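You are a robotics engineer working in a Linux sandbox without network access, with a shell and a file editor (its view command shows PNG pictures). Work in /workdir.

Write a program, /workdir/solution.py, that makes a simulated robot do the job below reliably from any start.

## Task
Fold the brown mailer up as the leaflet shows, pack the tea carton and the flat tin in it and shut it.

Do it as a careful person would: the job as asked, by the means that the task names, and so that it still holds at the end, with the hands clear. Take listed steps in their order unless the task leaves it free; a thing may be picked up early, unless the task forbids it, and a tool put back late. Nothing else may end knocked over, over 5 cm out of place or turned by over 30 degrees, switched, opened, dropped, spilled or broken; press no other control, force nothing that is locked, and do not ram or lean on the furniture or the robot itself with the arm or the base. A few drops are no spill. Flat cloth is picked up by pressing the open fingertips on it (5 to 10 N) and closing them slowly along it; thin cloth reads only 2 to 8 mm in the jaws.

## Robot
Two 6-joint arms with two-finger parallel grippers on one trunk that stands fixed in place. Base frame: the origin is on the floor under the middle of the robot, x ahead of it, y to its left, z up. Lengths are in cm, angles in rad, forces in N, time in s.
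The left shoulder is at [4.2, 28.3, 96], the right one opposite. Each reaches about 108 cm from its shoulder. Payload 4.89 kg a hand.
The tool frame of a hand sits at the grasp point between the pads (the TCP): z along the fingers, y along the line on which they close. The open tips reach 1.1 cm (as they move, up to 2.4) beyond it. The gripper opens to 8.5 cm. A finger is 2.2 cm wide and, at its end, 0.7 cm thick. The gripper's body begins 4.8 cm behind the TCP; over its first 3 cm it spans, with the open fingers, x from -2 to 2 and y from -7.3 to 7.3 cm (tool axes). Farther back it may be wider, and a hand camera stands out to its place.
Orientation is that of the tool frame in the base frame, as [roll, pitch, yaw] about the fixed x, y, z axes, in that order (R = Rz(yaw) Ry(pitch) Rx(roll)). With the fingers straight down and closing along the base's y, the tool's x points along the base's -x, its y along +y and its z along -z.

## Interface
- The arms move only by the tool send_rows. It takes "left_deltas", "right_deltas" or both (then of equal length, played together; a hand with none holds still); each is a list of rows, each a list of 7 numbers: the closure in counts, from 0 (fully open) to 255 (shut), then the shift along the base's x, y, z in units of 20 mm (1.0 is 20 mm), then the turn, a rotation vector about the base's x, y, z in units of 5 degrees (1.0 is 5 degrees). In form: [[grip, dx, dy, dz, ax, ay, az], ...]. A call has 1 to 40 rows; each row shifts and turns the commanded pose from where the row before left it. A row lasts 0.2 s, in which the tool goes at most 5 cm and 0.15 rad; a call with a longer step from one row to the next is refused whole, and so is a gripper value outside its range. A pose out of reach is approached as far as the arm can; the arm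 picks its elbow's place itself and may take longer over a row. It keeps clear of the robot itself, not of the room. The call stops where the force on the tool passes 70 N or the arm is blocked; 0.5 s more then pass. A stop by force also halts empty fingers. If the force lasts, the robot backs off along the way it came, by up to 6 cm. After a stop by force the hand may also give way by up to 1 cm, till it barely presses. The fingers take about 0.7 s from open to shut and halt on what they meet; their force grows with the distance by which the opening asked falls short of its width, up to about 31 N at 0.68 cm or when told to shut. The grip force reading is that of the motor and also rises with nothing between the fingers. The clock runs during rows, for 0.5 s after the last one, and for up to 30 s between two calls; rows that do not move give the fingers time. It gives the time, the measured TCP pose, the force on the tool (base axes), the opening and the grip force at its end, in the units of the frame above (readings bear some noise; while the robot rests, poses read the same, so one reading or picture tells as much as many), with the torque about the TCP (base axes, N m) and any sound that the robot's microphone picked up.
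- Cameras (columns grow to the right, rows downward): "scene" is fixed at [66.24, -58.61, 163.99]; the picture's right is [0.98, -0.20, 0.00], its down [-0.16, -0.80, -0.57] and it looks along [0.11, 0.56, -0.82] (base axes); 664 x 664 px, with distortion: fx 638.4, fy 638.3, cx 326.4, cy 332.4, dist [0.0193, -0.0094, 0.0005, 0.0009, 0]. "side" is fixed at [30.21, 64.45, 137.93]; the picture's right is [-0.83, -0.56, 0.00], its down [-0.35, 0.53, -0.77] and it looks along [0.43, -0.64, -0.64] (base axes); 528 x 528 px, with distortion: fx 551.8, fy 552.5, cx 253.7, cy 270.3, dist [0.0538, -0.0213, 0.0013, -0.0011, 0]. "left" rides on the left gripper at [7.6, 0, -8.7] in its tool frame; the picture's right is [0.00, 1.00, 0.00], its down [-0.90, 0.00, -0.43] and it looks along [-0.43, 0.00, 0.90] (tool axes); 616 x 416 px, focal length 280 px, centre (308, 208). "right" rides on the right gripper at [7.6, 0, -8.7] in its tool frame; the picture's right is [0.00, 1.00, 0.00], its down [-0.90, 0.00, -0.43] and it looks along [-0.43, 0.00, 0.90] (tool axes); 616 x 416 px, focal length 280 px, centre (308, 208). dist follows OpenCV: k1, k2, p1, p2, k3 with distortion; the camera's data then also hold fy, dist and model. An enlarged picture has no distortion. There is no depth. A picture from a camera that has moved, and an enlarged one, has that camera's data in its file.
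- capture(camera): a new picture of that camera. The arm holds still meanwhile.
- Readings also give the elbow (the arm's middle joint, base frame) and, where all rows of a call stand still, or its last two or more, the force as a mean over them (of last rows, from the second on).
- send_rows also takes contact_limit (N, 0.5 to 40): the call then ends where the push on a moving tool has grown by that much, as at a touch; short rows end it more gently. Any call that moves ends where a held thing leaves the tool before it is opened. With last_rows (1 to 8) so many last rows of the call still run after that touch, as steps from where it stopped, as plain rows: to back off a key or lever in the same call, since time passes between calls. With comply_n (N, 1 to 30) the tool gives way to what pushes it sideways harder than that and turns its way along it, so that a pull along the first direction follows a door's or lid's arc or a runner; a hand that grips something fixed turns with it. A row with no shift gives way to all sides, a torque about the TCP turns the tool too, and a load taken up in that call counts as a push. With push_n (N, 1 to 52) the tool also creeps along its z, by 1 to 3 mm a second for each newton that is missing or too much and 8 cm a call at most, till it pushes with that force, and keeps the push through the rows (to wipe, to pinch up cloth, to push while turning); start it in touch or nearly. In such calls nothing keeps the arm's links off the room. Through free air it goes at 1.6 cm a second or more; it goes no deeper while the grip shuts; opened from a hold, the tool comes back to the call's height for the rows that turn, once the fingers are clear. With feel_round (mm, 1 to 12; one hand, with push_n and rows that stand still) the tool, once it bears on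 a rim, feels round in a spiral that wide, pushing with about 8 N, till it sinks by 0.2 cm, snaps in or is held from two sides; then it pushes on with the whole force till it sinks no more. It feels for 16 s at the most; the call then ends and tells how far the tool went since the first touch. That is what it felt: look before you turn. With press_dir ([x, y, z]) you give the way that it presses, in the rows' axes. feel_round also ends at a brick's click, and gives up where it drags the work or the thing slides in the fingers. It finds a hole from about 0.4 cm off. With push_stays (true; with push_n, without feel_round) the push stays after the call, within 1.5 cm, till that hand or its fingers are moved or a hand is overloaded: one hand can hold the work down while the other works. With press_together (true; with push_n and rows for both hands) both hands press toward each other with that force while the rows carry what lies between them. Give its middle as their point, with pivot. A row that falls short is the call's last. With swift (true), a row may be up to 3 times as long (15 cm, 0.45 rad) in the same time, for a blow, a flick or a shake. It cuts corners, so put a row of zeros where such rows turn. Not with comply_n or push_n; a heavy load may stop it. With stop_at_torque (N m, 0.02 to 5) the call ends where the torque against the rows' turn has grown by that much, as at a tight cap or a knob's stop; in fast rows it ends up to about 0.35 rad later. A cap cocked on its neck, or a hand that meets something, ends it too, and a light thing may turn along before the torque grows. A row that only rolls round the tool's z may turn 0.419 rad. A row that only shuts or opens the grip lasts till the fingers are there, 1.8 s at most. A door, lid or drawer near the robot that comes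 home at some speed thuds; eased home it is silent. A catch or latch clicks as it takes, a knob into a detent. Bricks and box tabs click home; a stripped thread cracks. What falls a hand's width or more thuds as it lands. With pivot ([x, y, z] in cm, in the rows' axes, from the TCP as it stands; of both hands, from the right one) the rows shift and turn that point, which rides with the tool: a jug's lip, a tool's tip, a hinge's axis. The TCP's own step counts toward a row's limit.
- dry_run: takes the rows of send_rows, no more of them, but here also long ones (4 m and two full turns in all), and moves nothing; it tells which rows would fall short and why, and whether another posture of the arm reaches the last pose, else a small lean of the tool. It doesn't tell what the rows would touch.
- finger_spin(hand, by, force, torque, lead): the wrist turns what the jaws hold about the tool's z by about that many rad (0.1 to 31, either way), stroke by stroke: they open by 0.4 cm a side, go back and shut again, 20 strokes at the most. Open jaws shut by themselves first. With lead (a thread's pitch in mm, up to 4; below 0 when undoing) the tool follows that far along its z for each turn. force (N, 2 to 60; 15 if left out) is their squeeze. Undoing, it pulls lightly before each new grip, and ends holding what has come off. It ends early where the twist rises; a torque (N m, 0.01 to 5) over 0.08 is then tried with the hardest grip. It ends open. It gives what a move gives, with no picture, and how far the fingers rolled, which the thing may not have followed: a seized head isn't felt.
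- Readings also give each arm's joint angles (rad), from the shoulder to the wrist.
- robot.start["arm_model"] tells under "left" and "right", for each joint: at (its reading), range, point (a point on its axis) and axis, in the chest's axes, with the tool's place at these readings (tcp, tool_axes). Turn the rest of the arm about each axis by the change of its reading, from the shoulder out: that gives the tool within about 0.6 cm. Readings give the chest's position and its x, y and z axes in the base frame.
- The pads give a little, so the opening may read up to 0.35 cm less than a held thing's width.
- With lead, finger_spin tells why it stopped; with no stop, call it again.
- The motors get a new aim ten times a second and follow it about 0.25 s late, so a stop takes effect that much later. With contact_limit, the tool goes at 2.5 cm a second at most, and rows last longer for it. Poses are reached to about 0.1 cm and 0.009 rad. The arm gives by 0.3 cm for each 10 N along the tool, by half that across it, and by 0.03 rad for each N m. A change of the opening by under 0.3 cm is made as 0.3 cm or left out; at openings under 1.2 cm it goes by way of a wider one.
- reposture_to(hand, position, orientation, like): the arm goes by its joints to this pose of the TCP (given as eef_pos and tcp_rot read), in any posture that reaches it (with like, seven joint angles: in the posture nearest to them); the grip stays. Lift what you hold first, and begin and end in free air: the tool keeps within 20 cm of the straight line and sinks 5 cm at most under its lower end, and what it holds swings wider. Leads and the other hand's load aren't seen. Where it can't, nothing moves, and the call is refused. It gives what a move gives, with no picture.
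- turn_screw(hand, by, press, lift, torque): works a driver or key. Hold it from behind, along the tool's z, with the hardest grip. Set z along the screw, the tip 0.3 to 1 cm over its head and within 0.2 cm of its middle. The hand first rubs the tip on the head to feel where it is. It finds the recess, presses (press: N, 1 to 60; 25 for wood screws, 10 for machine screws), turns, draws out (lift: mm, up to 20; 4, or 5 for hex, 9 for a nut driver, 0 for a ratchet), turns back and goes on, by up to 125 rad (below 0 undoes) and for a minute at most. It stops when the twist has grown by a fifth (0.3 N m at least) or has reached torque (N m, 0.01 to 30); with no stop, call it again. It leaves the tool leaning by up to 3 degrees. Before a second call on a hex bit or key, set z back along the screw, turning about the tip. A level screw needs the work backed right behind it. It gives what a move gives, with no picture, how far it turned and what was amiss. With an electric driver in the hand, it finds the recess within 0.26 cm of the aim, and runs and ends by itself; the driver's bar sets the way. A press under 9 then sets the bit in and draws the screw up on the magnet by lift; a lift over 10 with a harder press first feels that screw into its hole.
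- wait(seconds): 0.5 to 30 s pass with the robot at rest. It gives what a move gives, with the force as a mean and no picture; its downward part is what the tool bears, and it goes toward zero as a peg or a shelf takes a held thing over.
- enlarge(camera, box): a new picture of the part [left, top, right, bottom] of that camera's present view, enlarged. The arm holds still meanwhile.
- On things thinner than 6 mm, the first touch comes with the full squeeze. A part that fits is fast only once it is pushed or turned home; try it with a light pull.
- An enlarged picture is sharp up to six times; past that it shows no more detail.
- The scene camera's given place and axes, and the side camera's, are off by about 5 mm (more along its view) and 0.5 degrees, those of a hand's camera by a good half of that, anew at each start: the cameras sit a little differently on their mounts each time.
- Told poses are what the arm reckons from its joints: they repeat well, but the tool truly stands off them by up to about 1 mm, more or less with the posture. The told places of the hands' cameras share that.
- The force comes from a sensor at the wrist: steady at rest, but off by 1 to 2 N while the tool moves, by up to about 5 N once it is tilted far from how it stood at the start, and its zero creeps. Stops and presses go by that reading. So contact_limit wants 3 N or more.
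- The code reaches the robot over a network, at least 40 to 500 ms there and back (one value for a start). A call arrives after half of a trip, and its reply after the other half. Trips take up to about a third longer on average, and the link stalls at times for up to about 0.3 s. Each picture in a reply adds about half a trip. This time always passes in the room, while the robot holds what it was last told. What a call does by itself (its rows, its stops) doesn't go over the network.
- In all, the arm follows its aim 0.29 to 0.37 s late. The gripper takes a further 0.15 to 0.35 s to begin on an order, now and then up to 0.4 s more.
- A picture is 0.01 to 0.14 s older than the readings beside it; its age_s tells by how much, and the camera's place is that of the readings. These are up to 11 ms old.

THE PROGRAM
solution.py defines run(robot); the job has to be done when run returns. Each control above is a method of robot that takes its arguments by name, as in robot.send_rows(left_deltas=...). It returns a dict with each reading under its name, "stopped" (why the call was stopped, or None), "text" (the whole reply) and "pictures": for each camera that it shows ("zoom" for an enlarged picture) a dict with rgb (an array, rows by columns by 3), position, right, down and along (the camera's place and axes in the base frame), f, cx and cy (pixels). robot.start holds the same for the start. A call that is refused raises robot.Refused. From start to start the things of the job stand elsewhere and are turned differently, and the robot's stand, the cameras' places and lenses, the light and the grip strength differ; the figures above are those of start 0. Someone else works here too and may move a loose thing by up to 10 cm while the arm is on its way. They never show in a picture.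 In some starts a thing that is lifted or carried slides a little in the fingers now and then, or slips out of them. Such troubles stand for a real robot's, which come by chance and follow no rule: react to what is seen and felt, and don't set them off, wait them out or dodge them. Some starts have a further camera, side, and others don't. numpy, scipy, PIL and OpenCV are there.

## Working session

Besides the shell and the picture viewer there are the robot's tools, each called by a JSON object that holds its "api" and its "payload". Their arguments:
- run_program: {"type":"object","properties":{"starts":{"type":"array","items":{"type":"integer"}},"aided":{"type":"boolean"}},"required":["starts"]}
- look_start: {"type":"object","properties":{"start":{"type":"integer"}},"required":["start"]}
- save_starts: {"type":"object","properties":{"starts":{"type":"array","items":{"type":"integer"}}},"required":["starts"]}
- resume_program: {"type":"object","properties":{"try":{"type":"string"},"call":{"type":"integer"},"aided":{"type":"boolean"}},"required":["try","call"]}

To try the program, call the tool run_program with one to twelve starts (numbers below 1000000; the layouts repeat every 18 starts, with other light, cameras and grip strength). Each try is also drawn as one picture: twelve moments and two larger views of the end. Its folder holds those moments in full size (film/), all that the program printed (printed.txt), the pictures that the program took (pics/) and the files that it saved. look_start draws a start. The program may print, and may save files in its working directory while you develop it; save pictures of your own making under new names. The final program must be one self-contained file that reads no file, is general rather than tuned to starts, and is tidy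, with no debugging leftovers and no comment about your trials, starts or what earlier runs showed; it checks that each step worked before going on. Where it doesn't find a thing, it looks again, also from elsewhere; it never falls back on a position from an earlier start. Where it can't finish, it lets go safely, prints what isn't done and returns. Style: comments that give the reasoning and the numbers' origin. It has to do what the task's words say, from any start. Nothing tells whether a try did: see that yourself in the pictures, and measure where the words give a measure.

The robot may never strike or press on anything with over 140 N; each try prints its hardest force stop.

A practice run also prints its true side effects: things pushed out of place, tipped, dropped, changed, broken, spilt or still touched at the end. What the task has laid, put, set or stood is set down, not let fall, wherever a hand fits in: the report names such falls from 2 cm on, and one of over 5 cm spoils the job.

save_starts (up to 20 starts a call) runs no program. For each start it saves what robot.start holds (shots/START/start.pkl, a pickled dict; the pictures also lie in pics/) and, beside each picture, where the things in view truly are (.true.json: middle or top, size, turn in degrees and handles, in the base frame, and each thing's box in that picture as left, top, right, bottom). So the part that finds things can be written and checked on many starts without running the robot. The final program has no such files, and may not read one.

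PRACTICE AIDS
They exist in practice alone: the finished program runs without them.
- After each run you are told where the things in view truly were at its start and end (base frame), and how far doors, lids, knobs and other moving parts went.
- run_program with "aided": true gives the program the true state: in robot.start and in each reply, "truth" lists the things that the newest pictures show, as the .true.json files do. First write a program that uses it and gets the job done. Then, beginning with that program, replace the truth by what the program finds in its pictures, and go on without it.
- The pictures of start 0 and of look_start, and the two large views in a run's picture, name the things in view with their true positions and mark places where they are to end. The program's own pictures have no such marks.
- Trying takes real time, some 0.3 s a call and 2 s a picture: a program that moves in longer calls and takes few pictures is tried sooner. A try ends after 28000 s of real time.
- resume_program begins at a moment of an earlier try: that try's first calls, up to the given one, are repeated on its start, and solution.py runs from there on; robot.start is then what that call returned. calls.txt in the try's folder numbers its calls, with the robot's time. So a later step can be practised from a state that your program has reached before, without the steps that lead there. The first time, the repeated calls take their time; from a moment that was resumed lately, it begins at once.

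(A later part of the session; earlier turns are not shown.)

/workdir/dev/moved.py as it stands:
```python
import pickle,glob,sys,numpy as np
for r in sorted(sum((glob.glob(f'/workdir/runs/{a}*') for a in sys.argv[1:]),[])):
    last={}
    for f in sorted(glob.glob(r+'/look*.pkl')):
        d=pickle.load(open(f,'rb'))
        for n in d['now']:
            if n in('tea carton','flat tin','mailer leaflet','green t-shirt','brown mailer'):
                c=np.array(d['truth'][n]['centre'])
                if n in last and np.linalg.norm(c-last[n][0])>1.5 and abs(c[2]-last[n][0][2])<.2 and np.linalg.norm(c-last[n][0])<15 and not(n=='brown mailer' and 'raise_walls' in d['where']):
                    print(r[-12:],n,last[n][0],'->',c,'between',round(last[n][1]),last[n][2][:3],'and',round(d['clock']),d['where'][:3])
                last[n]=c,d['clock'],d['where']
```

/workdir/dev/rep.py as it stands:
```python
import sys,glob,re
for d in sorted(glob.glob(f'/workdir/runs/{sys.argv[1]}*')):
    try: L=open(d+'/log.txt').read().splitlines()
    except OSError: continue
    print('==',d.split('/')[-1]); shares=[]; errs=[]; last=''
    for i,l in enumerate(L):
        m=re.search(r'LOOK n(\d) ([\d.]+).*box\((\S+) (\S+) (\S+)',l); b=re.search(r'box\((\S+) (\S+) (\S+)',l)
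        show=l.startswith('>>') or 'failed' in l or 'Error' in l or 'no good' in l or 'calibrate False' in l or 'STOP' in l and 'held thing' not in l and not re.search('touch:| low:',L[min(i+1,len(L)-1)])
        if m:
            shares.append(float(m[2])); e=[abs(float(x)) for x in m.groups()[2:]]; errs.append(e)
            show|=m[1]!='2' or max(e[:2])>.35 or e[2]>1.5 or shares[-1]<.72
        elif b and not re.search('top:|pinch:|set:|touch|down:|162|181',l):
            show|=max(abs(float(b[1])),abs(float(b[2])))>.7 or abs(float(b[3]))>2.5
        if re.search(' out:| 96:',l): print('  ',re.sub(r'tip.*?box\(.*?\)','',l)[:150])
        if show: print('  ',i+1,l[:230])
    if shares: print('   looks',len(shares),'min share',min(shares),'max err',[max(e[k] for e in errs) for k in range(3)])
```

{"api": "run_program", "payload": {"starts": [88,73,92,104,105,107,101,102], "aided": true}}

```text
start 88: the program ran to its end; ended at 739 s after 309 calls; force stops 0; side effects: none; picture: runs/029_start88/film.png
truly, at the start (base frame, cm): brown mailer middle [35.0, -14.7, 74.1], turned -117.0 degrees; tea carton middle [36.0, 18.4, 75.0], turned -174.0 degrees; brown mailer inside top [35.4, -14.9, 74.3], turned -117.0 degrees; flat tin middle [36.7, -38.4, 74.9], turned -74.0 degrees; brown mailer right lid wing middle [45.8, -31.6, 74.1], turned to 0.0 degrees (shut 90.0, open 0.0); brown mailer right back ear middle [37.6, -28.5, 74.1], turned to 0.0 degrees (shut 90.0, open 0.0); brown mailer lid middle [50.4, -22.5, 74.1], turned to -0.0 degrees (shut 90.0, open 0.0); brown mailer left inner wall middle [43.6, 2.4, 74.1], turned to 0.0 degrees (shut 90.0, open 0.0); brown mailer tuck flap middle [57.7, -26.1, 74.1], turned to -0.0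 degrees (shut 90.0, open 0.0); mailer leaflet middle [75.2, -10.9, 87.3], turned -91.0 degrees; brown mailer right inner wall middle [26.4, -31.8, 74.1], turned to 0.0 degrees (shut 90.0, open 0.0); brown mailer right wall top middle [27.9, -28.7, 74.1], turned to 0.0 degrees (shut 90.0, open 0.0); brown mailer left wall top middle [42.1, -0.6, 74.1], turned to 0.0 degrees (shut 90.0, open 0.0); brown mailer left back ear middle [47.7, -8.5, 74.1], turned to 0.0 degrees (shut 90.0, open 0.0); brown mailer right outer wall middle [29.5, -25.6, 74.1], turned to -0.0 degrees (shut 90.0, open 0.0); brown mailer back wall middle [42.8, -18.6, 74.1], turned to -0.0 degrees (shut 90.0, open 0.0)
truly, at the end (base frame, cm): brown mailer middle [44.3, -9.4, 74.1], turned -91.0 degrees; tea carton middle [44.6, -8.4, 75.3], turned 90.0 degrees; brown mailer inside top [44.7, -9.4, 74.3], turned -91.0 degrees; flat tin middle [44.6, -9.3, 77.2], turned 179.0 degrees; brown mailer right wall top middle [44.1, -18.2, 80.4], turned to 92.2 degrees (shut 90.0, open 0.0); brown mailer right back ear middle [47.2, -18.2, 77.1], turned to 89.5 degrees (shut 90.0, open 0.0); brown mailer right outer wall middle [44.1, -18.5, 77.3], turned to 89.6 degrees (shut 90.0, open 0.0); brown mailer right lid wing middle [44.3, -17.3, 77.9], turned to 90.8 degrees (shut 90.0, open 0.0); brown mailer right inner wall middle [44.1, -17.8, 77.3], turned to 87.2 degrees (shut 90.0, open 0.0); green t-shirt middle [56.7, 45.3, 77.7], its own corners (two of the hem, then the upper outer ends) [[55.7, 36.9, 74.2], [53.9, 46.0, 74.2], [66.8, 46.9, 74.1], [49.2, 39.5, 74.1]], the middle of its top edge [63.6, 54.1, 74.7], 17% lying open; brown mailer lid middle [44.3, -9.4, 80.2], turned to 91.3 degrees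 (shut 90.0, open 0.0); brown mailer back wall middle [49.8, -9.5, 77.3], turned to 91.2 degrees (shut 90.0, open 0.0); brown mailer tuck flap middle [39.0, -9.3, 77.2], turned to 88.3 degrees (shut 90.0, open 0.0); brown mailer front wall middle [38.7, -9.3, 77.3], turned to 89.2 degrees (shut 90.0, open 0.0); brown mailer left wall top middle [44.4, -0.6, 80.4], turned to 90.8 degrees (shut 90.0, open 0.0); brown mailer left lid wing middle [44.5, -1.6, 77.9], turned to 92.7 degrees (shut 90.0, open 0.0)
truly, parts that move: brown mailer right lid wing turns from 90 (shut) to 0 (open) degrees: 0 at the start, 0 to 158.7 on the way, 90.8 at the end; brown mailer right back ear turns from 90 (shut) to 0 (open) degrees: 0 at the start, -31.7 to 155 on the way, 89.5 at the end; brown mailer lid turns from 90 (shut) to 0 (open) degrees: -0 at the start, -3.8 to 91.3 on the way, 91.3 at the end; brown mailer left inner wall turns from 90 (shut) to 0 (open) degrees: 0 at the start, 0 to 99.7 on the way, 88.6 at the end; brown mailer tuck flap turns from 90 (shut) to 0 (open) degrees: -0 at the start, -0 to 108.8 on the way, 88.3 at the end; brown mailer right inner wall turns from 90 (shut) to 0 (open) degrees: 0 at the start, 0 to 109.7 on the way, 87.2 at the end; brown mailer right wall top turns from 90 (shut) to 0 (open) degrees: 0 at the start, -0.5 to 99.3 on the way, 92.2 at the end; brown mailer left wall top turns from 90 (shut) to 0 (open) degrees: 0 at the start, -0.5 to 99.2 on the way, 90.8 at the end
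The mailer is folded, packed and shut.

start 73: the program ran to its end; ended at 742 s after 304 calls; force stops 0; side effects: none; picture: runs/029_start73/film.png
truly, at the start (base frame, cm): brown mailer middle [55.7, 5.3, 74.1], turned -104.0 degrees; tea carton middle [60.6, 34.9, 75.0], turned 41.0 degrees; brown mailer inside top [56.0, 5.2, 74.3], turned -104.0 degrees; flat tin middle [60.0, -30.8, 74.9], turned 139.0 degrees; brown mailer left inner wall middle [60.3, 23.9, 74.1], turned to 0.0 degrees (shut 90.0, open 0.0); brown mailer left wall top middle [59.5, 20.6, 74.1], turned to 0.0 degrees (shut 90.0, open 0.0); brown mailer left outer wall middle [58.6, 17.2, 74.1], turned to -0.0 degrees (shut 90.0, open 0.0); brown mailer left front ear middle [50.1, 18.3, 74.1], turned to -0.0 degrees (shut 90.0, open 0.0); brown mailer left back ear middle [66.7, 14.1, 74.1], turned to 0.0 degrees (shut 90.0, open 0.0); brown mailer right inner wall middle [51.0, -13.2, 74.1], turned to 0.0 degrees (shut 90.0, open 0.0); brown mailer front wall middle [47.2, 7.5, 74.1], turned to 0.0 degrees (shut 90.0, open 0.0); brown mailer left lid wing middle [74.9, 11.1, 74.1], turned to 0.0 degrees (shut 90.0, open 0.0); brown mailer right wall top middle [51.8, -9.9, 74.1], turned to 0.0 degrees (shut 90.0, open 0.0); brown mailer right back ear middle [61.2, -7.6, 74.1], turned to 0.0 degrees (shut 90.0, open 0.0); brown mailer right outer wall middle [52.7, -6.5, 74.1], turned to -0.0 degrees (shut 90.0, open 0.0); brown mailer back wall middle [64.1, 3.2, 74.1], turned to -0.0 degrees (shut 90.0, open 0.0)
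truly, at the end (base frame, cm): brown mailer middle [53.7, 1.0, 74.1], turned -91.0 degrees; tea carton middle [54.0, 2.0, 75.3], turned 89.0 degrees; brown mailer inside top [54.1, 1.0, 74.3], turned -91.0 degrees; flat tin middle [54.2, 1.3, 77.2], turned -1.0 degrees; brown mailer left wall top middle [53.9, 9.8, 80.5], turned to 89.2 degrees (shut 90.0, open 0.0); brown mailer right wall top middle [53.5, -7.8, 80.5], turned to 90.3 degrees (shut 90.0, open 0.0); brown mailer left outer wall middle [53.9, 10.1, 77.3], turned to 89.6 degrees (shut 90.0, open 0.0); brown mailer left back ear middle [56.9, 9.7, 77.1], turned to 89.5 degrees (shut 90.0, open 0.0); brown mailer left inner wall middle [53.9, 9.4, 77.4], turned to 90.1 degrees (shut 90.0, open 0.0); brown mailer left lid wing middle [54.0, 8.8, 77.9], turned to 92.7 degrees (shut 90.0, open 0.0); brown mailer left front ear middle [50.8, 9.8, 77.2], turned to 89.5 degrees (shut 90.0, open 0.0); brown mailer right outer wall middle [53.5, -8.1, 77.3], turned to 89.6 degrees (shut 90.0, open 0.0); brown mailer right back ear middle [56.5, -7.8, 77.1], turned to 89.5 degrees (shut 90.0, open 0.0); brown mailer right inner wall middle [53.5, -7.4, 77.3], turned to 89.0 degrees (shut 90.0, open 0.0); brown mailer right lid wing middle [53.6, -6.9, 77.9], turned to 91.4 degrees (shut 90.0, open 0.0); brown mailer right front ear middle [50.4, -7.7, 77.2], turned to 89.5 degrees (shut 90.0, open 0.0)
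truly, parts that move: brown mailer left inner wall turns from 90 (shut) to 0 (open) degrees: 0 at the start, 0 to 109.7 on the way, 90.1 at the end; brown mailer left wall top turns from 90 (shut) to 0 (open) degrees: 0 at the start, -0.5 to 99.2 on the way, 89.2 at the end; brown mailer left outer wall turns from 90 (shut) to 0 (open) degrees: -0 at the start, -0.1 to 90.4 on the way, 89.6 at the end; brown mailer left front ear turns from 90 (shut) to 0 (open) degrees: -0 at the start, -36.6 to 146.5 on the way, 89.5 at the end; brown mailer left back ear turns from 90 (shut) to 0 (open) degrees: 0 at the start, -35.9 to 152.9 on the way, 89.5 at the end; brown mailer right inner wall turns from 90 (shut) to 0 (open) degrees: 0 at the start, 0 to 99.3 on the way, 89 at the end; brown mailer front wall turns from 90 (shut) to 0 (open) degrees: 0 at the start, -2.4 to 150.5 on the way, 89.3 at the end; brown mailer left lid wing turns from 90 (shut) to 0 (open) degrees: 0 at the start, 0 to 160.1 on the way, 92.7 at the end
The mailer is folded, packed and shut.

start 92: the program ran to its end; ended at 771 s after 302 calls; force stops 0; side effects: none; picture: runs/029_start92/film.png
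truly, at the start (base frame, cm): brown mailer middle [38.3, -9.6, 74.1], turned -130.0 degrees; tea carton middle [42.1, 27.8, 75.0], turned 133.0 degrees; brown mailer inside top [38.6, -9.8, 74.3], turned -130.0 degrees; flat tin middle [36.6, -34.6, 74.9], turned -169.0 degrees; brown mailer tuck flap middle [57.8, -25.9, 74.1], turned to -0.0 degrees (shut 90.0, open 0.0); brown mailer left inner wall middle [50.6, 5.1, 74.1], turned to 0.0 degrees (shut 90.0, open 0.0); brown mailer left wall top middle [48.4, 2.5, 74.1], turned to 0.0 degrees (shut 90.0, open 0.0); brown mailer right lid wing middle [44.9, -28.5, 74.1], turned to 0.0 degrees (shut 90.0, open 0.0); brown mailer lid middle [51.5, -20.6, 74.1], turned to -0.0 degrees (shut 90.0, open 0.0); brown mailer left outer wall middle [46.2, -0.2, 74.1], turned to -0.0 degrees (shut 90.0, open 0.0); brown mailer left front ear middle [38.9, 4.5, 74.1], turned to -0.0 degrees (shut 90.0, open 0.0); brown mailer left back ear middle [52.0, -6.5, 74.1], turned to 0.0 degrees (shut 90.0, open 0.0); mailer leaflet middle [79.3, -3.9, 87.3], turned -93.0 degrees; brown mailer left lid wing middle [58.1, -12.8, 74.1], turned to 0.0 degrees (shut 90.0, open 0.0); brown mailer back wall middle [45.0, -15.2, 74.1], turned to -0.0 degrees (shut 90.0, open 0.0); brown mailer right back ear middle [37.7, -23.6, 74.1], turned to 0.0 degrees (shut 90.0, open 0.0)
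truly, at the end (base frame, cm): brown mailer middle [47.9, -4.2, 74.1], turned -91.0 degrees; tea carton middle [48.4, -3.0, 75.3], turned 91.0 degrees; brown mailer inside top [48.3, -4.2, 74.3], turned -91.0 degrees; flat tin middle [48.4, -4.3, 77.2], turned 180.0 degrees; brown mailer right wall top middle [47.8, -13.0, 80.4], turned to 93.2 degrees (shut 90.0, open 0.0); brown mailer right outer wall middle [47.8, -13.3, 77.3], turned to 89.6 degrees (shut 90.0, open 0.0); brown mailer right back ear middle [50.8, -13.1, 77.1], turned to 89.5 degrees (shut 90.0, open 0.0); brown mailer right lid wing middle [47.9, -12.2, 77.9], turned to 90.0 degrees (shut 90.0, open 0.0); brown mailer right inner wall middle [47.8, -12.6, 77.3], turned to 86.2 degrees (shut 90.0, open 0.0); brown mailer right front ear middle [44.7, -13.0, 77.2], turned to 89.5 degrees (shut 90.0, open 0.0); brown mailer left wall top middle [48.1, 4.5, 80.5], turned to 88.1 degrees (shut 90.0, open 0.0); brown mailer lid middle [48.0, -4.2, 80.2], turned to 91.4 degrees (shut 90.0, open 0.0); green t-shirt middle [61.7, 55.2, 77.7], its own corners (two of the hem, then the upper outer ends) [[60.7, 46.9, 74.2], [58.9, 55.9, 74.2], [71.8, 56.9, 74.1], [54.2, 49.5, 74.1]], the middle of its top edge [68.6, 64.0, 74.7], 17% lying open; brown mailer left outer wall middle [48.1, 4.9, 77.3], turned to 89.6 degrees (shut 90.0, open 0.0); brown mailer back wall middle [53.4, -4.3, 77.3], turned to 91.1 degrees (shut 90.0, open 0.0); brown mailer left back ear middle [51.1, 4.5, 77.1], turned to 89.5 degrees (shut 90.0, open 0.0)
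truly, parts that move: brown mailer tuck flap turns from 90 (shut) to 0 (open) degrees: -0 at the start, -0 to 107.9 on the way, 88.2 at the end; brown mailer left inner wall turns from 90 (shut) to 0 (open) degrees: 0 at the start, 0 to 109 on the way, 91.3 at the end; brown mailer left wall top turns from 90 (shut) to 0 (open) degrees: 0 at the start, -0.5 to 98.7 on the way, 88.1 at the end; brown mailer right lid wing turns from 90 (shut) to 0 (open) degrees: 0 at the start, 0 to 158.6 on the way, 90 at the end; brown mailer lid turns from 90 (shut) to 0 (open) degrees: -0 at the start, -5.1 to 91.4 on the way, 91.4 at the end; brown mailer left outer wall turns from 90 (shut) to 0 (open) degrees: -0 at the start, -0 to 90.4 on the way, 89.6 at the end; brown mailer left front ear turns from 90 (shut) to 0 (open) degrees: -0 at the start, -37.4 to 141.4 on the way, 89.5 at the end; brown mailer left back ear turns from 90 (shut) to 0 (open) degrees: 0 at the start, -37.9 to 150.1 on the way, 89.5 at the end
The mailer is folded, packed and shut.

start 104: the program ran to its end; ended at 700 s after 303 calls; force stops 0; side effects: none; picture: runs/029_start104/film.png
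truly, at the start (base frame, cm): brown mailer middle [60.4, -0.8, 74.1], turned -125.0 degrees; tea carton middle [62.3, 36.8, 75.0], turned -163.0 degrees; brown mailer inside top [60.8, -1.0, 74.3], turned -125.0 degrees; flat tin middle [63.2, -33.3, 74.9], turned 107.0 degrees; brown mailer right lid wing middle [68.7, -19.1, 74.1], turned to 0.0 degrees (shut 90.0, open 0.0); brown mailer right back ear middle [61.0, -14.8, 74.1], turned to 0.0 degrees (shut 90.0, open 0.0); brown mailer right wall top middle [51.4, -13.6, 74.1], turned to 0.0 degrees (shut 90.0, open 0.0); brown mailer right inner wall middle [49.4, -16.4, 74.1], turned to 0.0 degrees (shut 90.0, open 0.0); brown mailer right outer wall middle [53.4, -10.8, 74.1], turned to -0.0 degrees (shut 90.0, open 0.0); brown mailer lid middle [74.5, -10.7, 74.1], turned to -0.0 degrees (shut 90.0, open 0.0); brown mailer back wall middle [67.6, -5.8, 74.1], turned to -0.0 degrees (shut 90.0, open 0.0); brown mailer tuck flap middle [81.2, -15.4, 74.1], turned to -0.0 degrees (shut 90.0, open 0.0); brown mailer right front ear middle [47.0, -5.0, 74.1], turned to -0.0 degrees (shut 90.0, open 0.0); brown mailer left lid wing middle [80.5, -2.3, 74.1], turned to 0.0 degrees (shut 90.0, open 0.0); brown mailer left front ear middle [59.9, 13.3, 74.1], turned to -0.0 degrees (shut 90.0, open 0.0); brown mailer left back ear middle [73.9, 3.5, 74.1], turned to 0.0 degrees (shut 90.0, open 0.0)
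truly, at the end (base frame, cm): brown mailer middle [54.8, -0.3, 74.1], turned -92.0 degrees; tea carton middle [55.2, 0.9, 75.3], turned 89.0 degrees; brown mailer inside top [55.2, -0.3, 74.3], turned -92.0 degrees; flat tin middle [55.3, -0.4, 77.2], turned -3.0 degrees; brown mailer right wall top middle [54.5, -9.0, 80.5], turned to 88.8 degrees (shut 90.0, open 0.0); brown mailer left wall top middle [55.2, 8.5, 80.5], turned to 88.3 degrees (shut 90.0, open 0.0); brown mailer right back ear middle [57.5, -9.2, 77.1], turned to 89.5 degrees (shut 90.0, open 0.0); brown mailer right outer wall middle [54.4, -9.4, 77.3], turned to 89.6 degrees (shut 90.0, open 0.0); brown mailer left outer wall middle [55.2, 8.8, 77.3], turned to 89.6 degrees (shut 90.0, open 0.0); brown mailer right inner wall middle [54.5, -8.7, 77.4], turned to 90.5 degrees (shut 90.0, open 0.0); brown mailer right lid wing middle [54.6, -8.1, 77.9], turned to 91.9 degrees (shut 90.0, open 0.0); brown mailer left back ear middle [58.3, 8.3, 77.1], turned to 89.5 degrees (shut 90.0, open 0.0); brown mailer left lid wing middle [55.3, 7.7, 77.9], turned to 90.2 degrees (shut 90.0, open 0.0); brown mailer left inner wall middle [55.2, 8.1, 77.4], turned to 91.0 degrees (shut 90.0, open 0.0); brown mailer right front ear middle [51.3, -8.9, 77.2], turned to 89.5 degrees (shut 90.0, open 0.0); brown mailer left front ear middle [52.1, 8.6, 77.2], turned to 89.5 degrees (shut 90.0, open 0.0)
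truly, parts that move: brown mailer right lid wing turns from 90 (shut) to 0 (open) degrees: 0 at the start, 0 to 159.3 on the way, 91.9 at the end; brown mailer right back ear turns from 90 (shut) to 0 (open) degrees: 0 at the start, -32.8 to 149.3 on the way, 89.5 at the end; brown mailer right wall top turns from 90 (shut) to 0 (open) degrees: 0 at the start, -0.5 to 99.4 on the way, 88.8 at the end; brown mailer right inner wall turns from 90 (shut) to 0 (open) degrees: 0 at the start, 0 to 107.1 on the way, 90.5 at the end; brown mailer right outer wall turns from 90 (shut) to 0 (open) degrees: -0 at the start, -0.4 to 90.4 on the way, 89.6 at the end; brown mailer lid turns from 90 (shut) to 0 (open) degrees: -0 at the start, -4.1 to 91.4 on the way, 91.4 at the end; brown mailer back wall turns from 90 (shut) to 0 (open) degrees: -0 at the start, -0 to 149.4 on the way, 91 at the end; brown mailer tuck flap turns from 90 (shut) to 0 (open) degrees: -0 at the start, -0 to 110.7 on the way, 88.1 at the end
The mailer is folded, packed and shut.

start 105: the program ran to its end; ended at 815 s after 343 calls; force stops 0; side effects: none; picture: runs/029_start105/film.png
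truly, at the start (base frame, cm): brown mailer middle [60.3, -3.0, 74.1], turned -99.0 degrees; tea carton middle [66.2, 34.7, 75.0], turned -158.0 degrees; brown mailer inside top [60.7, -3.1, 74.3], turned -99.0 degrees; flat tin middle [62.1, -36.2, 74.9], turned 176.0 degrees; brown mailer left inner wall middle [63.3, 15.9, 74.1], turned to 0.0 degrees (shut 90.0, open 0.0); brown mailer right inner wall middle [57.2, -21.9, 74.1], turned to 0.0 degrees (shut 90.0, open 0.0); brown mailer right wall top middle [57.8, -18.6, 74.1], turned to 0.0 degrees (shut 90.0, open 0.0); brown mailer left wall top middle [62.8, 12.5, 74.1], turned to 0.0 degrees (shut 90.0, open 0.0); brown mailer right outer wall middle [58.3, -15.1, 74.1], turned to -0.0 degrees (shut 90.0, open 0.0); brown mailer left outer wall middle [62.2, 9.1, 74.1], turned to -0.0 degrees (shut 90.0, open 0.0); brown mailer right back ear middle [66.9, -15.4, 74.1], turned to 0.0 degrees (shut 90.0, open 0.0); brown mailer right front ear middle [50.0, -12.7, 74.1], turned to -0.0 degrees (shut 90.0, open 0.0); green t-shirt middle [86.7, 55.3, 77.7], its own corners (two of the hem, then the upper outer ends) [[85.7, 46.9, 74.2], [83.9, 56.0, 74.2], [96.8, 56.9, 74.1], [79.2, 49.5, 74.1]], the middle of its top edge [93.6, 64.1, 74.7], 17% lying open; brown mailer left back ear middle [70.5, 6.7, 74.1], turned to 0.0 degrees (shut 90.0, open 0.0); brown mailer left front ear middle [53.6, 9.4, 74.1], turned to -0.0 degrees (shut 90.0, open 0.0); brown mailer right lid wing middle [75.7, -15.9, 74.1], turned to 0.0 degrees (shut 90.0, open 0.0)
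truly, at the end (base frame, cm): brown mailer middle [57.8, 0.0, 74.1], turned -89.0 degrees; tea carton middle [58.3, 1.2, 75.3], turned 93.0 degrees; brown mailer inside top [58.2, 0.0, 74.3], turned -89.0 degrees; flat tin middle [58.1, 0.2, 77.2], turned -179.0 degrees; brown mailer right wall top middle [57.9, -8.8, 80.4], turned to 91.7 degrees (shut 90.0, open 0.0); brown mailer left wall top middle [57.7, 8.8, 80.5], turned to 87.3 degrees (shut 90.0, open 0.0); brown mailer right outer wall middle [57.9, -9.1, 77.3], turned to 89.6 degrees (shut 90.0, open 0.0); brown mailer left outer wall middle [57.7, 9.1, 77.3], turned to 89.6 degrees (shut 90.0, open 0.0); brown mailer right back ear middle [60.9, -8.7, 77.1], turned to 89.5 degrees (shut 90.0, open 0.0); brown mailer right lid wing middle [58.0, -8.0, 77.9], turned to 89.0 degrees (shut 90.0, open 0.0); brown mailer right inner wall middle [57.9, -8.4, 77.3], turned to 87.7 degrees (shut 90.0, open 0.0); brown mailer left back ear middle [60.7, 8.8, 77.1], turned to 89.5 degrees (shut 90.0, open 0.0); brown mailer right front ear middle [54.8, -8.8, 77.2], turned to 89.5 degrees (shut 90.0, open 0.0); brown mailer left inner wall middle [57.7, 8.4, 77.4], turned to 92.0 degrees (shut 90.0, open 0.0); brown mailer left lid wing middle [57.8, 7.9, 77.9], turned to 90.3 degrees (shut 90.0, open 0.0); brown mailer left front ear middle [54.6, 8.7, 77.2], turned to 89.5 degrees (shut 90.0, open 0.0)
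truly, parts that move: brown mailer left inner wall turns from 90 (shut) to 0 (open) degrees: 0 at the start, 0 to 109.2 on the way, 92 at the end; brown mailer right inner wall turns from 90 (shut) to 0 (open) degrees: 0 at the start, 0 to 109.7 on the way, 87.7 at the end; brown mailer right wall top turns from 90 (shut) to 0 (open) degrees: 0 at the start, -0.5 to 99.1 on the way, 91.7 at the end; brown mailer left wall top turns from 90 (shut) to 0 (open) degrees: 0 at the start, -0.4 to 99 on the way, 87.3 at the end; brown mailer right outer wall turns from 90 (shut) to 0 (open) degrees: -0 at the start, -0 to 90.1 on the way, 89.6 at the end; brown mailer left outer wall turns from 90 (shut) to 0 (open) degrees: -0 at the start, -0 to 90.3 on the way, 89.6 at the end; brown mailer right back ear turns from 90 (shut) to 0 (open) degrees: 0 at the start, -36.5 to 150.5 on the way, 89.5 at the end; brown mailer right front ear turns from 90 (shut) to 0 (open) degrees: -0 at the start, -33.4 to 150.2 on the way, 89.5 at the end
crease_walls: there is no card in the jaws
crease_walls: the front wall is at -1 degrees
fold_wing: the left wing is at 84 degrees
The mailer is folded, packed and shut.

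start 107: the program ran to its end; ended at 686 s after 306 calls; force stops 0; side effects: none; picture: runs/029_start107/film.png
truly, at the start (base frame, cm): brown mailer middle [39.4, -8.7, 74.1], turned -94.0 degrees; tea carton middle [40.4, 21.2, 75.0], turned -5.0 degrees; brown mailer inside top [39.8, -8.7, 74.3], turned -94.0 degrees; flat tin middle [42.9, -38.5, 74.9], turned -167.0 degrees; brown mailer left lid wing middle [57.3, 0.5, 74.1], turned to 0.0 degrees (shut 90.0, open 0.0); brown mailer left back ear middle [48.7, 1.9, 74.1], turned to 0.0 degrees (shut 90.0, open 0.0); brown mailer left inner wall middle [40.7, 10.4, 74.1], turned to 0.0 degrees (shut 90.0, open 0.0); brown mailer left wall top middle [40.4, 7.0, 74.1], turned to 0.0 degrees (shut 90.0, open 0.0); brown mailer left outer wall middle [40.2, 3.5, 74.1], turned to -0.0 degrees (shut 90.0, open 0.0); brown mailer lid middle [56.7, -9.8, 74.1], turned to -0.0 degrees (shut 90.0, open 0.0); mailer leaflet middle [80.5, -4.4, 87.3], turned -82.0 degrees; brown mailer back wall middle [48.1, -9.3, 74.1], turned to -0.0 degrees (shut 90.0, open 0.0); brown mailer tuck flap middle [64.8, -10.3, 74.1], turned to -0.0 degrees (shut 90.0, open 0.0); brown mailer left front ear middle [31.6, 3.0, 74.1], turned to -0.0 degrees (shut 90.0, open 0.0); brown mailer right lid wing middle [56.0, -20.0, 74.1], turned to 0.0 degrees (shut 90.0, open 0.0); brown mailer front wall middle [30.8, -8.1, 74.1], turned to 0.0 degrees (shut 90.0, open 0.0)
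truly, at the end (base frame, cm): brown mailer middle [49.2, -8.4, 74.1], turned -90.0 degrees; tea carton middle [49.3, -7.4, 75.3], turned -87.0 degrees; brown mailer inside top [49.6, -8.4, 74.3], turned -90.0 degrees; brown mailer right wall top middle [49.3, -17.2, 80.4], turned to 90.6 degrees (shut 90.0, open 0.0); brown mailer right outer wall middle [49.3, -17.5, 77.3], turned to 89.6 degrees (shut 90.0, open 0.0); brown mailer right back ear middle [52.3, -17.2, 77.1], turned to 89.5 degrees (shut 90.0, open 0.0); brown mailer right lid wing middle [49.4, -16.4, 77.9], turned to 89.7 degrees (shut 90.0, open 0.0); brown mailer right inner wall middle [49.3, -16.8, 77.3], turned to 88.8 degrees (shut 90.0, open 0.0); brown mailer right front ear middle [46.1, -17.2, 77.2], turned to 89.5 degrees (shut 90.0, open 0.0); brown mailer lid middle [49.2, -8.4, 80.2], turned to 91.4 degrees (shut 90.0, open 0.0); green t-shirt middle [61.7, 50.2, 77.7], its own corners (two of the hem, then the upper outer ends) [[60.7, 41.9, 74.2], [58.9, 50.9, 74.2], [71.8, 51.9, 74.1], [54.2, 44.5, 74.1]], the middle of its top edge [68.6, 59.0, 74.7], 17% lying open; brown mailer back wall middle [54.7, -8.4, 77.3], turned to 91.1 degrees (shut 90.0, open 0.0); brown mailer tuck flap middle [43.9, -8.4, 77.2], turned to 88.2 degrees (shut 90.0, open 0.0); brown mailer front wall middle [43.6, -8.5, 77.3], turned to 89.3 degrees (shut 90.0, open 0.0); brown mailer left wall top middle [49.1, 0.4, 80.5], turned to 88.6 degrees (shut 90.0, open 0.0); brown mailer left lid wing middle [49.3, -0.5, 77.9], turned to 89.9 degrees (shut 90.0, open 0.0)
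truly, parts that move: brown mailer left lid wing turns from 90 (shut) to 0 (open) degrees: 0 at the start, 0 to 157.4 on the way, 89.9 at the end; brown mailer left back ear turns from 90 (shut) to 0 (open) degrees: 0 at the start, -33.7 to 152 on the way, 89.5 at the end; brown mailer left inner wall turns from 90 (shut) to 0 (open) degrees: 0 at the start, 0 to 109.4 on the way, 90.7 at the end; brown mailer left wall top turns from 90 (shut) to 0 (open) degrees: 0 at the start, -0.5 to 99.4 on the way, 88.6 at the end; brown mailer left outer wall turns from 90 (shut) to 0 (open) degrees: -0 at the start, -0 to 90.4 on the way, 89.6 at the end; brown mailer lid turns from 90 (shut) to 0 (open) degrees: -0 at the start, -3.5 to 91.4 on the way, 91.4 at the end; brown mailer back wall turns from 90 (shut) to 0 (open) degrees: -0 at the start, -0 to 149.6 on the way, 91.1 at the end; brown mailer tuck flap turns from 90 (shut) to 0 (open) degrees: -0 at the start, -0 to 108 on the way, 88.2 at the end
The mailer is folded, packed and shut.

start 101: the program ran to its end; ended at 695 s after 304 calls; force stops 0; side effects: none; picture: runs/029_start101/film.png
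truly, at the start (base frame, cm): brown mailer middle [58.9, -9.8, 74.1], turned -83.0 degrees; tea carton middle [68.1, 33.9, 75.0], turned 32.0 degrees; brown mailer inside top [59.3, -9.7, 74.3], turned -83.0 degrees; flat tin middle [63.4, -38.1, 74.9], turned 90.0 degrees; brown mailer right inner wall middle [61.3, -28.8, 74.1], turned to 0.0 degrees (shut 90.0, open 0.0); brown mailer right wall top middle [60.9, -25.4, 74.1], turned to 0.0 degrees (shut 90.0, open 0.0); brown mailer right front ear middle [51.8, -22.0, 74.1], turned to -0.0 degrees (shut 90.0, open 0.0); brown mailer right outer wall middle [60.5, -21.9, 74.1], turned to -0.0 degrees (shut 90.0, open 0.0); brown mailer right back ear middle [68.8, -19.8, 74.1], turned to 0.0 degrees (shut 90.0, open 0.0); brown mailer left inner wall middle [56.5, 9.2, 74.1], turned to 0.0 degrees (shut 90.0, open 0.0); brown mailer front wall middle [50.3, -10.9, 74.1], turned to -0.0 degrees (shut 90.0, open 0.0); brown mailer left wall top middle [56.9, 5.8, 74.1], turned to 0.0 degrees (shut 90.0, open 0.0); brown mailer left back ear middle [66.0, 2.4, 74.1], turned to 0.0 degrees (shut 90.0, open 0.0); brown mailer left outer wall middle [57.4, 2.4, 74.1], turned to -0.0 degrees (shut 90.0, open 0.0); brown mailer left lid wing middle [74.8, 2.6, 74.1], turned to 0.0 degrees (shut 90.0, open 0.0); brown mailer right lid wing middle [77.3, -17.8, 74.1], turned to 0.0 degrees (shut 90.0, open 0.0)
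truly, at the end (base frame, cm): brown mailer middle [56.6, 0.2, 74.1], turned -89.0 degrees; tea carton middle [56.8, 1.1, 75.3], turned -87.0 degrees; brown mailer inside top [57.0, 0.2, 74.3], turned -89.0 degrees; flat tin middle [57.1, 0.5, 77.2], turned 2.0 degrees; brown mailer left wall top middle [56.4, 9.0, 80.4], turned to 92.0 degrees (shut 90.0, open 0.0); brown mailer right wall top middle [56.8, -8.6, 80.5], turned to 88.0 degrees (shut 90.0, open 0.0); brown mailer left outer wall middle [56.4, 9.3, 77.3], turned to 89.6 degrees (shut 90.0, open 0.0); brown mailer left back ear middle [59.5, 9.0, 77.1], turned to 89.5 degrees (shut 90.0, open 0.0); brown mailer right outer wall middle [56.8, -8.9, 77.3], turned to 89.6 degrees (shut 90.0, open 0.0); brown mailer left lid wing middle [56.6, 8.1, 77.9], turned to 91.1 degrees (shut 90.0, open 0.0); brown mailer left inner wall middle [56.4, 8.6, 77.3], turned to 87.3 degrees (shut 90.0, open 0.0); brown mailer right back ear middle [59.8, -8.5, 77.1], turned to 89.5 degrees (shut 90.0, open 0.0); brown mailer right inner wall middle [56.7, -8.2, 77.4], turned to 91.3 degrees (shut 90.0, open 0.0); brown mailer right lid wing middle [56.9, -7.6, 77.9], turned to 92.6 degrees (shut 90.0, open 0.0); brown mailer left front ear middle [53.3, 8.9, 77.2], turned to 89.5 degrees (shut 90.0, open 0.0); brown mailer right front ear middle [53.6, -8.6, 77.2], turned to 89.5 degrees (shut 90.0, open 0.0)
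truly, parts that move: brown mailer right inner wall turns from 90 (shut) to 0 (open) degrees: 0 at the start, 0 to 109.5 on the way, 91.3 at the end; brown mailer right wall top turns from 90 (shut) to 0 (open) degrees: 0 at the start, -0.5 to 98.2 on the way, 88 at the end; brown mailer right front ear turns from 90 (shut) to 0 (open) degrees: -0 at the start, -38.2 to 145.5 on the way, 89.5 at the end; brown mailer right outer wall turns from 90 (shut) to 0 (open) degrees: -0 at the start, -0 to 90.4 on the way, 89.6 at the end; brown mailer right back ear turns from 90 (shut) to 0 (open) degrees: 0 at the start, -30 to 154.6 on the way, 89.5 at the end; brown mailer left inner wall turns from 90 (shut) to 0 (open) degrees: 0 at the start, 0 to 107.5 on the way, 87.3 at the end; brown mailer front wall turns from 90 (shut) to 0 (open) degrees: -0 at the start, -2.3 to 150.9 on the way, 89.3 at the end; brown mailer left wall top turns from 90 (shut) to 0 (open) degrees: 0 at the start, -0.5 to 99.2 on the way, 92 at the end
The mailer is folded, packed and shut.

start 102: the program ran to its end; ended at 793 s after 303 calls; force stops 0; side effects: none; picture: runs/029_start102/film.png
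truly, at the start (base frame, cm): brown mailer middle [34.8, 2.5, 74.1], turned -75.0 degrees; tea carton middle [39.2, 34.6, 75.0], turned -67.0 degrees; brown mailer inside top [35.2, 2.6, 74.3], turned -75.0 degrees; flat tin middle [36.4, -29.6, 74.9], turned -66.0 degrees; brown mailer right lid wing middle [54.1, -3.1, 74.1], turned to 0.0 degrees (shut 90.0, open 0.0); brown mailer right back ear middle [45.9, -6.2, 74.1], turned to 0.0 degrees (shut 90.0, open 0.0); brown mailer right inner wall middle [39.7, -16.1, 74.1], turned to 0.0 degrees (shut 90.0, open 0.0); brown mailer left lid wing middle [48.9, 16.8, 74.1], turned to 0.0 degrees (shut 90.0, open 0.0); brown mailer right wall top middle [38.8, -12.7, 74.1], turned to 0.0 degrees (shut 90.0, open 0.0); mailer leaflet middle [75.4, 1.7, 87.3], turned -81.0 degrees; brown mailer right outer wall middle [37.9, -9.4, 74.1], turned to -0.0 degrees (shut 90.0, open 0.0); green t-shirt middle [56.7, 60.2, 77.7], its own corners (two of the hem, then the upper outer ends) [[55.7, 51.9, 74.2], [53.9, 60.9, 74.2], [66.8, 61.9, 74.1], [49.2, 54.5, 74.1]], the middle of its top edge [63.6, 69.0, 74.7], 17% lying open; brown mailer lid middle [51.5, 6.9, 74.1], turned to -0.0 degrees (shut 90.0, open 0.0); brown mailer left back ear middle [40.2, 15.5, 74.1], turned to 0.0 degrees (shut 90.0, open 0.0); brown mailer back wall middle [43.2, 4.7, 74.1], turned to -0.0 degrees (shut 90.0, open 0.0); brown mailer tuck flap middle [59.4, 9.0, 74.1], turned to -0.0 degrees (shut 90.0, open 0.0)
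truly, at the end (base frame, cm): brown mailer middle [44.4, 2.7, 74.1], turned -89.0 degrees; tea carton middle [44.5, 3.8, 75.3], turned 92.0 degrees; brown mailer inside top [44.8, 2.7, 74.3], turned -89.0 degrees; flat tin middle [45.1, 2.9, 77.2], turned -179.0 degrees; brown mailer left wall top middle [44.3, 11.4, 80.5], turned to 90.3 degrees (shut 90.0, open 0.0); brown mailer left outer wall middle [44.3, 11.8, 77.3], turned to 89.6 degrees (shut 90.0, open 0.0); brown mailer left back ear middle [47.4, 11.5, 77.1], turned to 89.5 degrees (shut 90.0, open 0.0); brown mailer left lid wing middle [44.5, 10.5, 77.9], turned to 92.0 degrees (shut 90.0, open 0.0); brown mailer left inner wall middle [44.4, 11.0, 77.3], turned to 89.0 degrees (shut 90.0, open 0.0); brown mailer left front ear middle [41.2, 11.4, 77.2], turned to 89.5 degrees (shut 90.0, open 0.0); brown mailer right wall top middle [44.5, -6.1, 80.4], turned to 90.6 degrees (shut 90.0, open 0.0); brown mailer right outer wall middle [44.5, -6.4, 77.3], turned to 89.6 degrees (shut 90.0, open 0.0); brown mailer right back ear middle [47.6, -6.1, 77.1], turned to 89.5 degrees (shut 90.0, open 0.0); brown mailer right inner wall middle [44.5, -5.7, 77.3], turned to 88.8 degrees (shut 90.0, open 0.0); brown mailer right lid wing middle [44.6, -5.1, 77.9], turned to 94.5 degrees (shut 90.0, open 0.0); brown mailer right front ear middle [41.4, -6.1, 77.2], turned to 89.5 degrees (shut 90.0, open 0.0)
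truly, parts that move: brown mailer right lid wing turns from 90 (shut) to 0 (open) degrees: 0 at the start, 0 to 162.7 on the way, 94.5 at the end; brown mailer right back ear turns from 90 (shut) to 0 (open) degrees: 0 at the start, -36.9 to 153.4 on the way, 89.5 at the end; brown mailer right inner wall turns from 90 (shut) to 0 (open) degrees: 0 at the start, 0 to 99.1 on the way, 88.8 at the end; brown mailer left lid wing turns from 90 (shut) to 0 (open) degrees: 0 at the start, 0 to 158.2 on the way, 92 at the end; brown mailer right wall top turns from 90 (shut) to 0 (open) degrees: 0 at the start, -0.5 to 99.3 on the way, 90.6 at the end; brown mailer right outer wall turns from 90 (shut) to 0 (open) degrees: -0 at the start, -0 to 90.4 on the way, 89.6 at the end; brown mailer lid turns from 90 (shut) to 0 (open) degrees: -0 at the start, -2.5 to 91.4 on the way, 91.4 at the end; brown mailer left back ear turns from 90 (shut) to 0 (open) degrees: 0 at the start, -36.9 to 147 on the way, 89.5 at the end
The mailer is folded, packed and shut.
```

```bash
cd /workdir; python dev/rep.py 029; python dev/moved.py 029; head -14 runs/029_start105/log.txt | cut -c1-260
```

```text
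== 029_start101
   530 l out:  LWT=92 LIW=87 RWT=88 ff0 tea(0.0 1.0 1.3 3.0 0.0) fla(5.9 -38.4 0.9 0.0 0.0)
   571 r out:  LWT=92 RWT=88 ff0 tea(0.0 -1.0 1.3 3.0 0.0) fla(0.2 -0.3 3.2 2.0 0.0)
   684 l 96:  F=88 LWT=92 LIW=87 RW=93 RWT=88
   88 >> The mailer is folded, packed and shut.
   looks 16 min share 0.78 max err [0.2, 0.3, 0.5]
== 029_start102
   596 l out:   ff0 tea(0.2 1.3 1.3 2.0 0.0) fla(-8.1 -32.0 0.9 24.0 0.0)
   648 r out:   ff0 tea(-0.1 -1.3 1.3 2.0 0.0) fla(0.5 -0.4 3.2 1.0 0.0)
   779 l 96:  F=88 LW=92 RW=94
   86 >> The mailer is folded, packed and shut.
   looks 16 min share 0.8 max err [0.2, 0.3, 1.0]
== 029_start104
   528 l out:  LWT=88 ff0 tea(0.1 1.0 1.3 0.0 0.0) fla(9.3 -33.2 0.9 17.0 0.0)
   571 r out:  LWT=88 ff0 tea(0.1 -1.5 1.3 0.0 0.0) fla(0.3 -0.2 3.2 -1.0 0.0)
   688 l 96:  F=88 LWT=88 RW=92
   88 >> The mailer is folded, packed and shut.
   looks 16 min share 0.78 max err [0.2, 0.3, 0.8]
== 029_start105
   11 >> crease_walls: there is no card in the jaws
   13 >> crease_walls: the front wall is at -1 degrees
   612 l out:  LWT=87 LIW=92 RWT=92 RIW=88 ff0 tea(0.1 1.1 1.3 2.0 0.0) fla(4.9 -36.3 0.9 -4.0 0.0)
   655 r out:  LWT=87 RWT=92 RIW=88 ff0 tea(0.2 -1.3 1.3 2.0 0.0) fla(0.1 -0.3 3.2 0.0 0.0)
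   88 >> fold_wing: the left wing is at 84 degrees
   802 l 96:  F=88 LWT=87 LIW=92 RWT=92
   100 >> The mailer is folded, packed and shut.
   looks 19 min share 0.77 max err [0.2, 0.3, 0.7]
== 029_start107
   520 l out:   ff0 tea(0.0 0.8 1.3 2.0 0.0) fla(-5.8 -30.3 0.9 13.0 0.0)
   560 r out:   ff0 tea(-0.2 -1.2 1.3 2.0 0.0) fla(0.4 -0.2 3.2 0.0 0.0)
   674 l 96:  F=88
   90 >> The mailer is folded, packed and shut.
   looks 16 min share 0.81 max err [0.3, 0.2, 0.6]
== 029_start73
   559 l out:   ff0 tea(-0.0 0.9 1.4 0.0 0.0) fla(7.6 -32.0 1.0 -41.0 0.0)
   606 r out:   ff0 tea(-0.1 -1.2 1.4 0.0 0.0) fla(0.2 -0.5 3.3 0.0 0.0)
   730 l 96:  F=88 LW=93
   88 >> The mailer is folded, packed and shut.
   looks 16 min share 0.79 max err [0.3, 0.2, 0.7]
== 029_start88
   4    no good
   557 l out:  RWT=92 RIW=87 ff0 tea(0.2 0.8 1.4 1.0 0.0) fla(-7.1 -29.5 1.0 16.0 0.0)
   603 r out:  RWT=92 RIW=87 ff0 tea(0.1 -1.2 1.4 1.0 0.0) fla(0.2 -0.2 3.3 0.0 0.0)
   726 l 96:  F=88 LW=93 RWT=92
   91 >> The mailer is folded, packed and shut.
   looks 16 min share 0.86 max err [0.1, 0.3, 0.4]
== 029_start92
   579 l out:  LWT=88 RWT=93 RIW=86 ff0 tea(0.1 1.0 1.4 1.0 0.0) fla(-10.6 -30.8 1.0 11.0 0.0)
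   627 r out:  LWT=88 RWT=93 RIW=86 ff0 tea(0.2 -1.4 1.4 1.0 0.0) fla(0.3 -0.1 3.3 0.0 0.0)
   758 l 96:  F=88 LWT=88 RWT=93
   87 >> The mailer is folded, packed and shut.
   looks 16 min share 0.74 max err [0.1, 0.2, 0.6]
029_start102 tea carton [39.2 34.6 75. ] -> [33.4 35.6 75. ] between 430 ['lock_sides', 'achieve', 'look'] and 481 ['lock_sides', 'achieve', 'look']
   STOP stopped in row 15 (left hand): the force on the tool changed by as much as was asked; the 
13 l touch: tip(0.1 4.0 0.6) w0.00 F(0.7 0.1 1.2) H1 box(-0.2 -0.3 0.1 0.0) 
   calibrate True {'x': np.float64(60.32), 'y': np.float64(-3.0), 'z': np.float64(73.98), 'yaw': np.float64(-9.17)} {'left': [-0.05, 0.31, 0.31, 0.17, 0.01, 0.0], 'right': [0.01, 0.05, 0.23, 0.07, 0.03, 0.01]}
   good tea carton [66.3 34.7 74.  22.3] err [ 0.1 -0.   0.3]
   good flat tin [ 62.2 -36.1  74.  175.9] err [ 0.1  0.1 -0.1]
46 l LOOK n2 0.91 0s: at(60.3 -2.9 74.0 -9.2)  box(-0.0 -0.1 0.1 0.0) 
55 l pry z=-0.20 k=0.50: tip(-9.1 3.0 0.6) w5.28 F(-6.6 -0.9 10.9) H26 box(-0.0 -0.1 0.2 0.0) 
64 l top: tip(-4.5 3.1 11.5) w5.04 F(0.1 0.1 0.0) H26 box(-0.0 -0.1 0.1 0.0) 
67 l set: tip(-10.2 3.1 5.2) w5.04 F(0.2 -0.3 -0.2) H26 box(-0.0 -0.1 0.1 0.0) 
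78 l pinch: tip(5.1 3.0 15.0) w0.00 F(0.5 0.2 0.4) H25 box(-0.0 -0.1 0.1 0.0) 
>> crease_walls: there is no card in the jaws
92 l LOOK n2 0.89 5s: at(60.4 -3.2 74.0 -9.3)  box(-0.0 -0.1 0.0 0.0) 
>> crease_walls: the front wall is at -1 degrees
109 l LOOK n2 0.90 0s: at(60.4 -3.2 74.0 -9.3)  box(-0.0 -0.1 -0.0 0.0) 
```

```bash
cd /workdir; sed -n 14,24p runs/029_start105/log.txt | cut -c1-230; grep -h " pry " runs/02[589]*/log.txt | cut -c1-110 | awk '{print $3,$4,$5,$10,$11,$12}' | column -c 200 | head -40; sed -n 290,324p src/p4_job.py
```

```text
109 l LOOK n2 0.90 0s: at(60.4 -3.2 74.0 -9.3)  box(-0.0 -0.1 -0.0 0.0) 
118 l pry z=-0.20 k=0.45: tip(-9.2 3.0 0.4) w5.24 F(-7.7 -0.2 4.4) H25 box(0.1 -0.0 0.3 0.0) 
127 l top: tip(-4.8 3.0 11.7) w5.20 F(-6.0 0.1 3.8) H24 box(1.4 -0.0 0.2 38.0) BW=38 FW=8 LOW=2
129 l set: tip(-10.3 3.1 5.1) w5.04 F(0.5 -0.2 0.3) H24 box(0.4 -0.0 -0.1 15.0) BW=14 LOW=2 ROW=2
139 l pinch: tip(5.1 3.0 15.1) w0.28 F(-1.0 -1.5 2.1) H24 box(5.4 -0.1 -0.1 87.0) BW=87 FW=3
155 l down: tip(-5.5 3.0 4.0) w0.32 F(-0.1 -0.1 3.9) H1 box(0.2 -0.0 0.2 0.0) BW=46 ff18 tea(-0.4 38.4 1.0 22.0 0.0) fla(7.0 -32.3 0.9 -4.0 0.0)
173 l free: tip(-8.1 3.0 9.6) w3.00 F(0.3 -0.6 0.0) H32 box(0.1 0.0 -0.2 0.0) BW=44 FW=64
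177 l LOOK n2 0.77 1s: at(57.1 0.1 74.0 -0.3) bw=44 fw=64 box(-0.1 -0.1 0.1 0.0) BW=44 FW=64
189 l top 154 146.5: tip(-2.0 2.8 3.3) w0.00 F(-4.7 1.8 17.2) H33 box(-0.0 -0.1 0.1 0.0) BW=44 FW=146 LFE=-20 RFE=-20
202 l set: tip(-8.9 2.8 14.4) w0.00 F(0.5 -0.6 0.2) H33 box(-0.0 -0.1 0.1 0.0) BW=44 LFE=-16 RFE=-16
206 l LOOK n2 0.79 1s: at(57.3 0.1 74.0 -0.2) bw=44 fw=88 lfe=-15 rfe=-16 box(-0.2 -0.1 -0.0 0.0) BW=44 LFE=-16 RFE=-16
            d = np.abs((spots - place[:2]) @ rot(Z, place[2])[:2, :2]) - (5.6, 22.3)
            return np.min(np.linalg.norm(np.maximum(d, 0), axis=1) + np.minimum(d.max(1), 0))

        start = np.array([self.state[k] for k in PLACE])
        c, s = cos(start[2]), abs(sin(start[2]))
        # There is table at least as far forward as the blank lay, and the leaflet stands behind.
        front = start[0] - max(11.8 * c + 11.3 * s, 5 * c + 22 * s)
        places = [np.array([x, y, 0]) for x in np.arange(start[0] + 8.5, front + 9.5, -1) for y in range(-10, 11)]
        # The arms work best at x = 52; below 42 the elbows near their limit at the front ears.
        end = max(places, key=lambda q: ramp(gap(q), [-5, 2, 5], [-15, 0, 2]) - 0.1 * abs(q[1])
                  - ramp(q[0], [20, 42, 52, 90], [15, 1.2, 0, 4.5]))
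        t = np.linspace(0, 1, 13)[1:, None]
        ways = [start + (end - start) * t ** np.array(e)
                for e in ((1, 1, 1), (1, 0.5, 2), (0.5, 0.5, 2), (2, 0.5, 2), (2, 0.5, 1), (2, 1, 0.5))]
        return max(ways, key=lambda way: min(2, *map(gap, way)))

    def crease_walls(self):
        """Creases the front and back walls part way and slides the blank square to the robot.

        The back wall is pinned and the floor swung up about their crease. The front wall is pinched
        up there and kept upright while the floor comes down again, which creases it too.
        """
        crease, length = np.array([HALF_DEPTH, 3, SKIN]), 2 * HALF_DEPTH + WALL
        for _ in range(3):                        # until it is pinned, someone may still move it
            if not self.hold(pin_back_wall):
                break
            self.look()
        R = tool(90, back=-8)
        self.pry(crease - SKIN * Z, U, length,
                 lambda p, a: tip_at(p + Z * PAD_THICKNESS * sin(8), R, 5, 0, -np.sign(R[0, 1]) * 2.5), 42)
        out = ramp(self.state['x'], [60, 70], [0, 20])            # leaning gains reach far out

        def lift(angle, radius=length - 0.25):    # the front finger under the edge, the other above
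            w = ramp(angle, [20, 75], [OPEN, 2.5])
            R = tool(90, back=ramp(angle, [15, 35, 70, 88], [-10, -15, -15, 0]))bash: column: command not found
```

```bash
cd /workdir; sed -n 1,60p runs/029_start105/calls.txt | cut -c1-200
```

```text
1 3.2 s send_rows
2 3.4 s capture
3 3.7 s capture
4 9.7 s send_rows
5 13.4 s send_rows
6 15.2 s send_rows
7 17.7 s send_rows
8 17.9 s capture
9 18.2 s capture
10 22.2 s send_rows
11 22.3 s capture
12 22.6 s capture
13 28.6 s send_rows
14 28.8 s capture
15 31.9 s send_rows
16 32.1 s capture
17 34.9 s send_rows
18 39.4 s send_rows
19 41.2 s send_rows
20 44.0 s send_rows
21 44.2 s capture
22 46.0 s send_rows
23 46.1 s capture
24 49.1 s send_rows
25 51.2 s send_rows
26 52.9 s send_rows
27 54.3 s send_rows
28 55.4 s send_rows
29 57.9 s send_rows
30 61.1 s send_rows
31 63.8 s wait
32 67.2 s send_rows
33 69.1 s send_rows
34 75.2 s send_rows
35 76.2 s send_rows
36 78.5 s send_rows
37 81.4 s send_rows
38 83.9 s send_rows
39 85.5 s send_rows
40 87.6 s send_rows
41 89.5 s send_rows
42 89.7 s capture
43 91.5 s send_rows
44 91.7 s capture
45 99.0 s send_rows
46 103.4 s send_rows
47 105.3 s send_rows
48 107.0 s send_rows
49 107.1 s capture
50 108.9 s send_rows
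51 109.1 s capture
52 112.2 s send_rows
53 114.2 s send_rows
54 115.9 s send_rows
55 117.3 s send_rows
56 118.4 s send_rows
57 120.9 s send_rows
58 124.1 s send_rows
59 126.8 s wait
60 129.3 s send_rows
```

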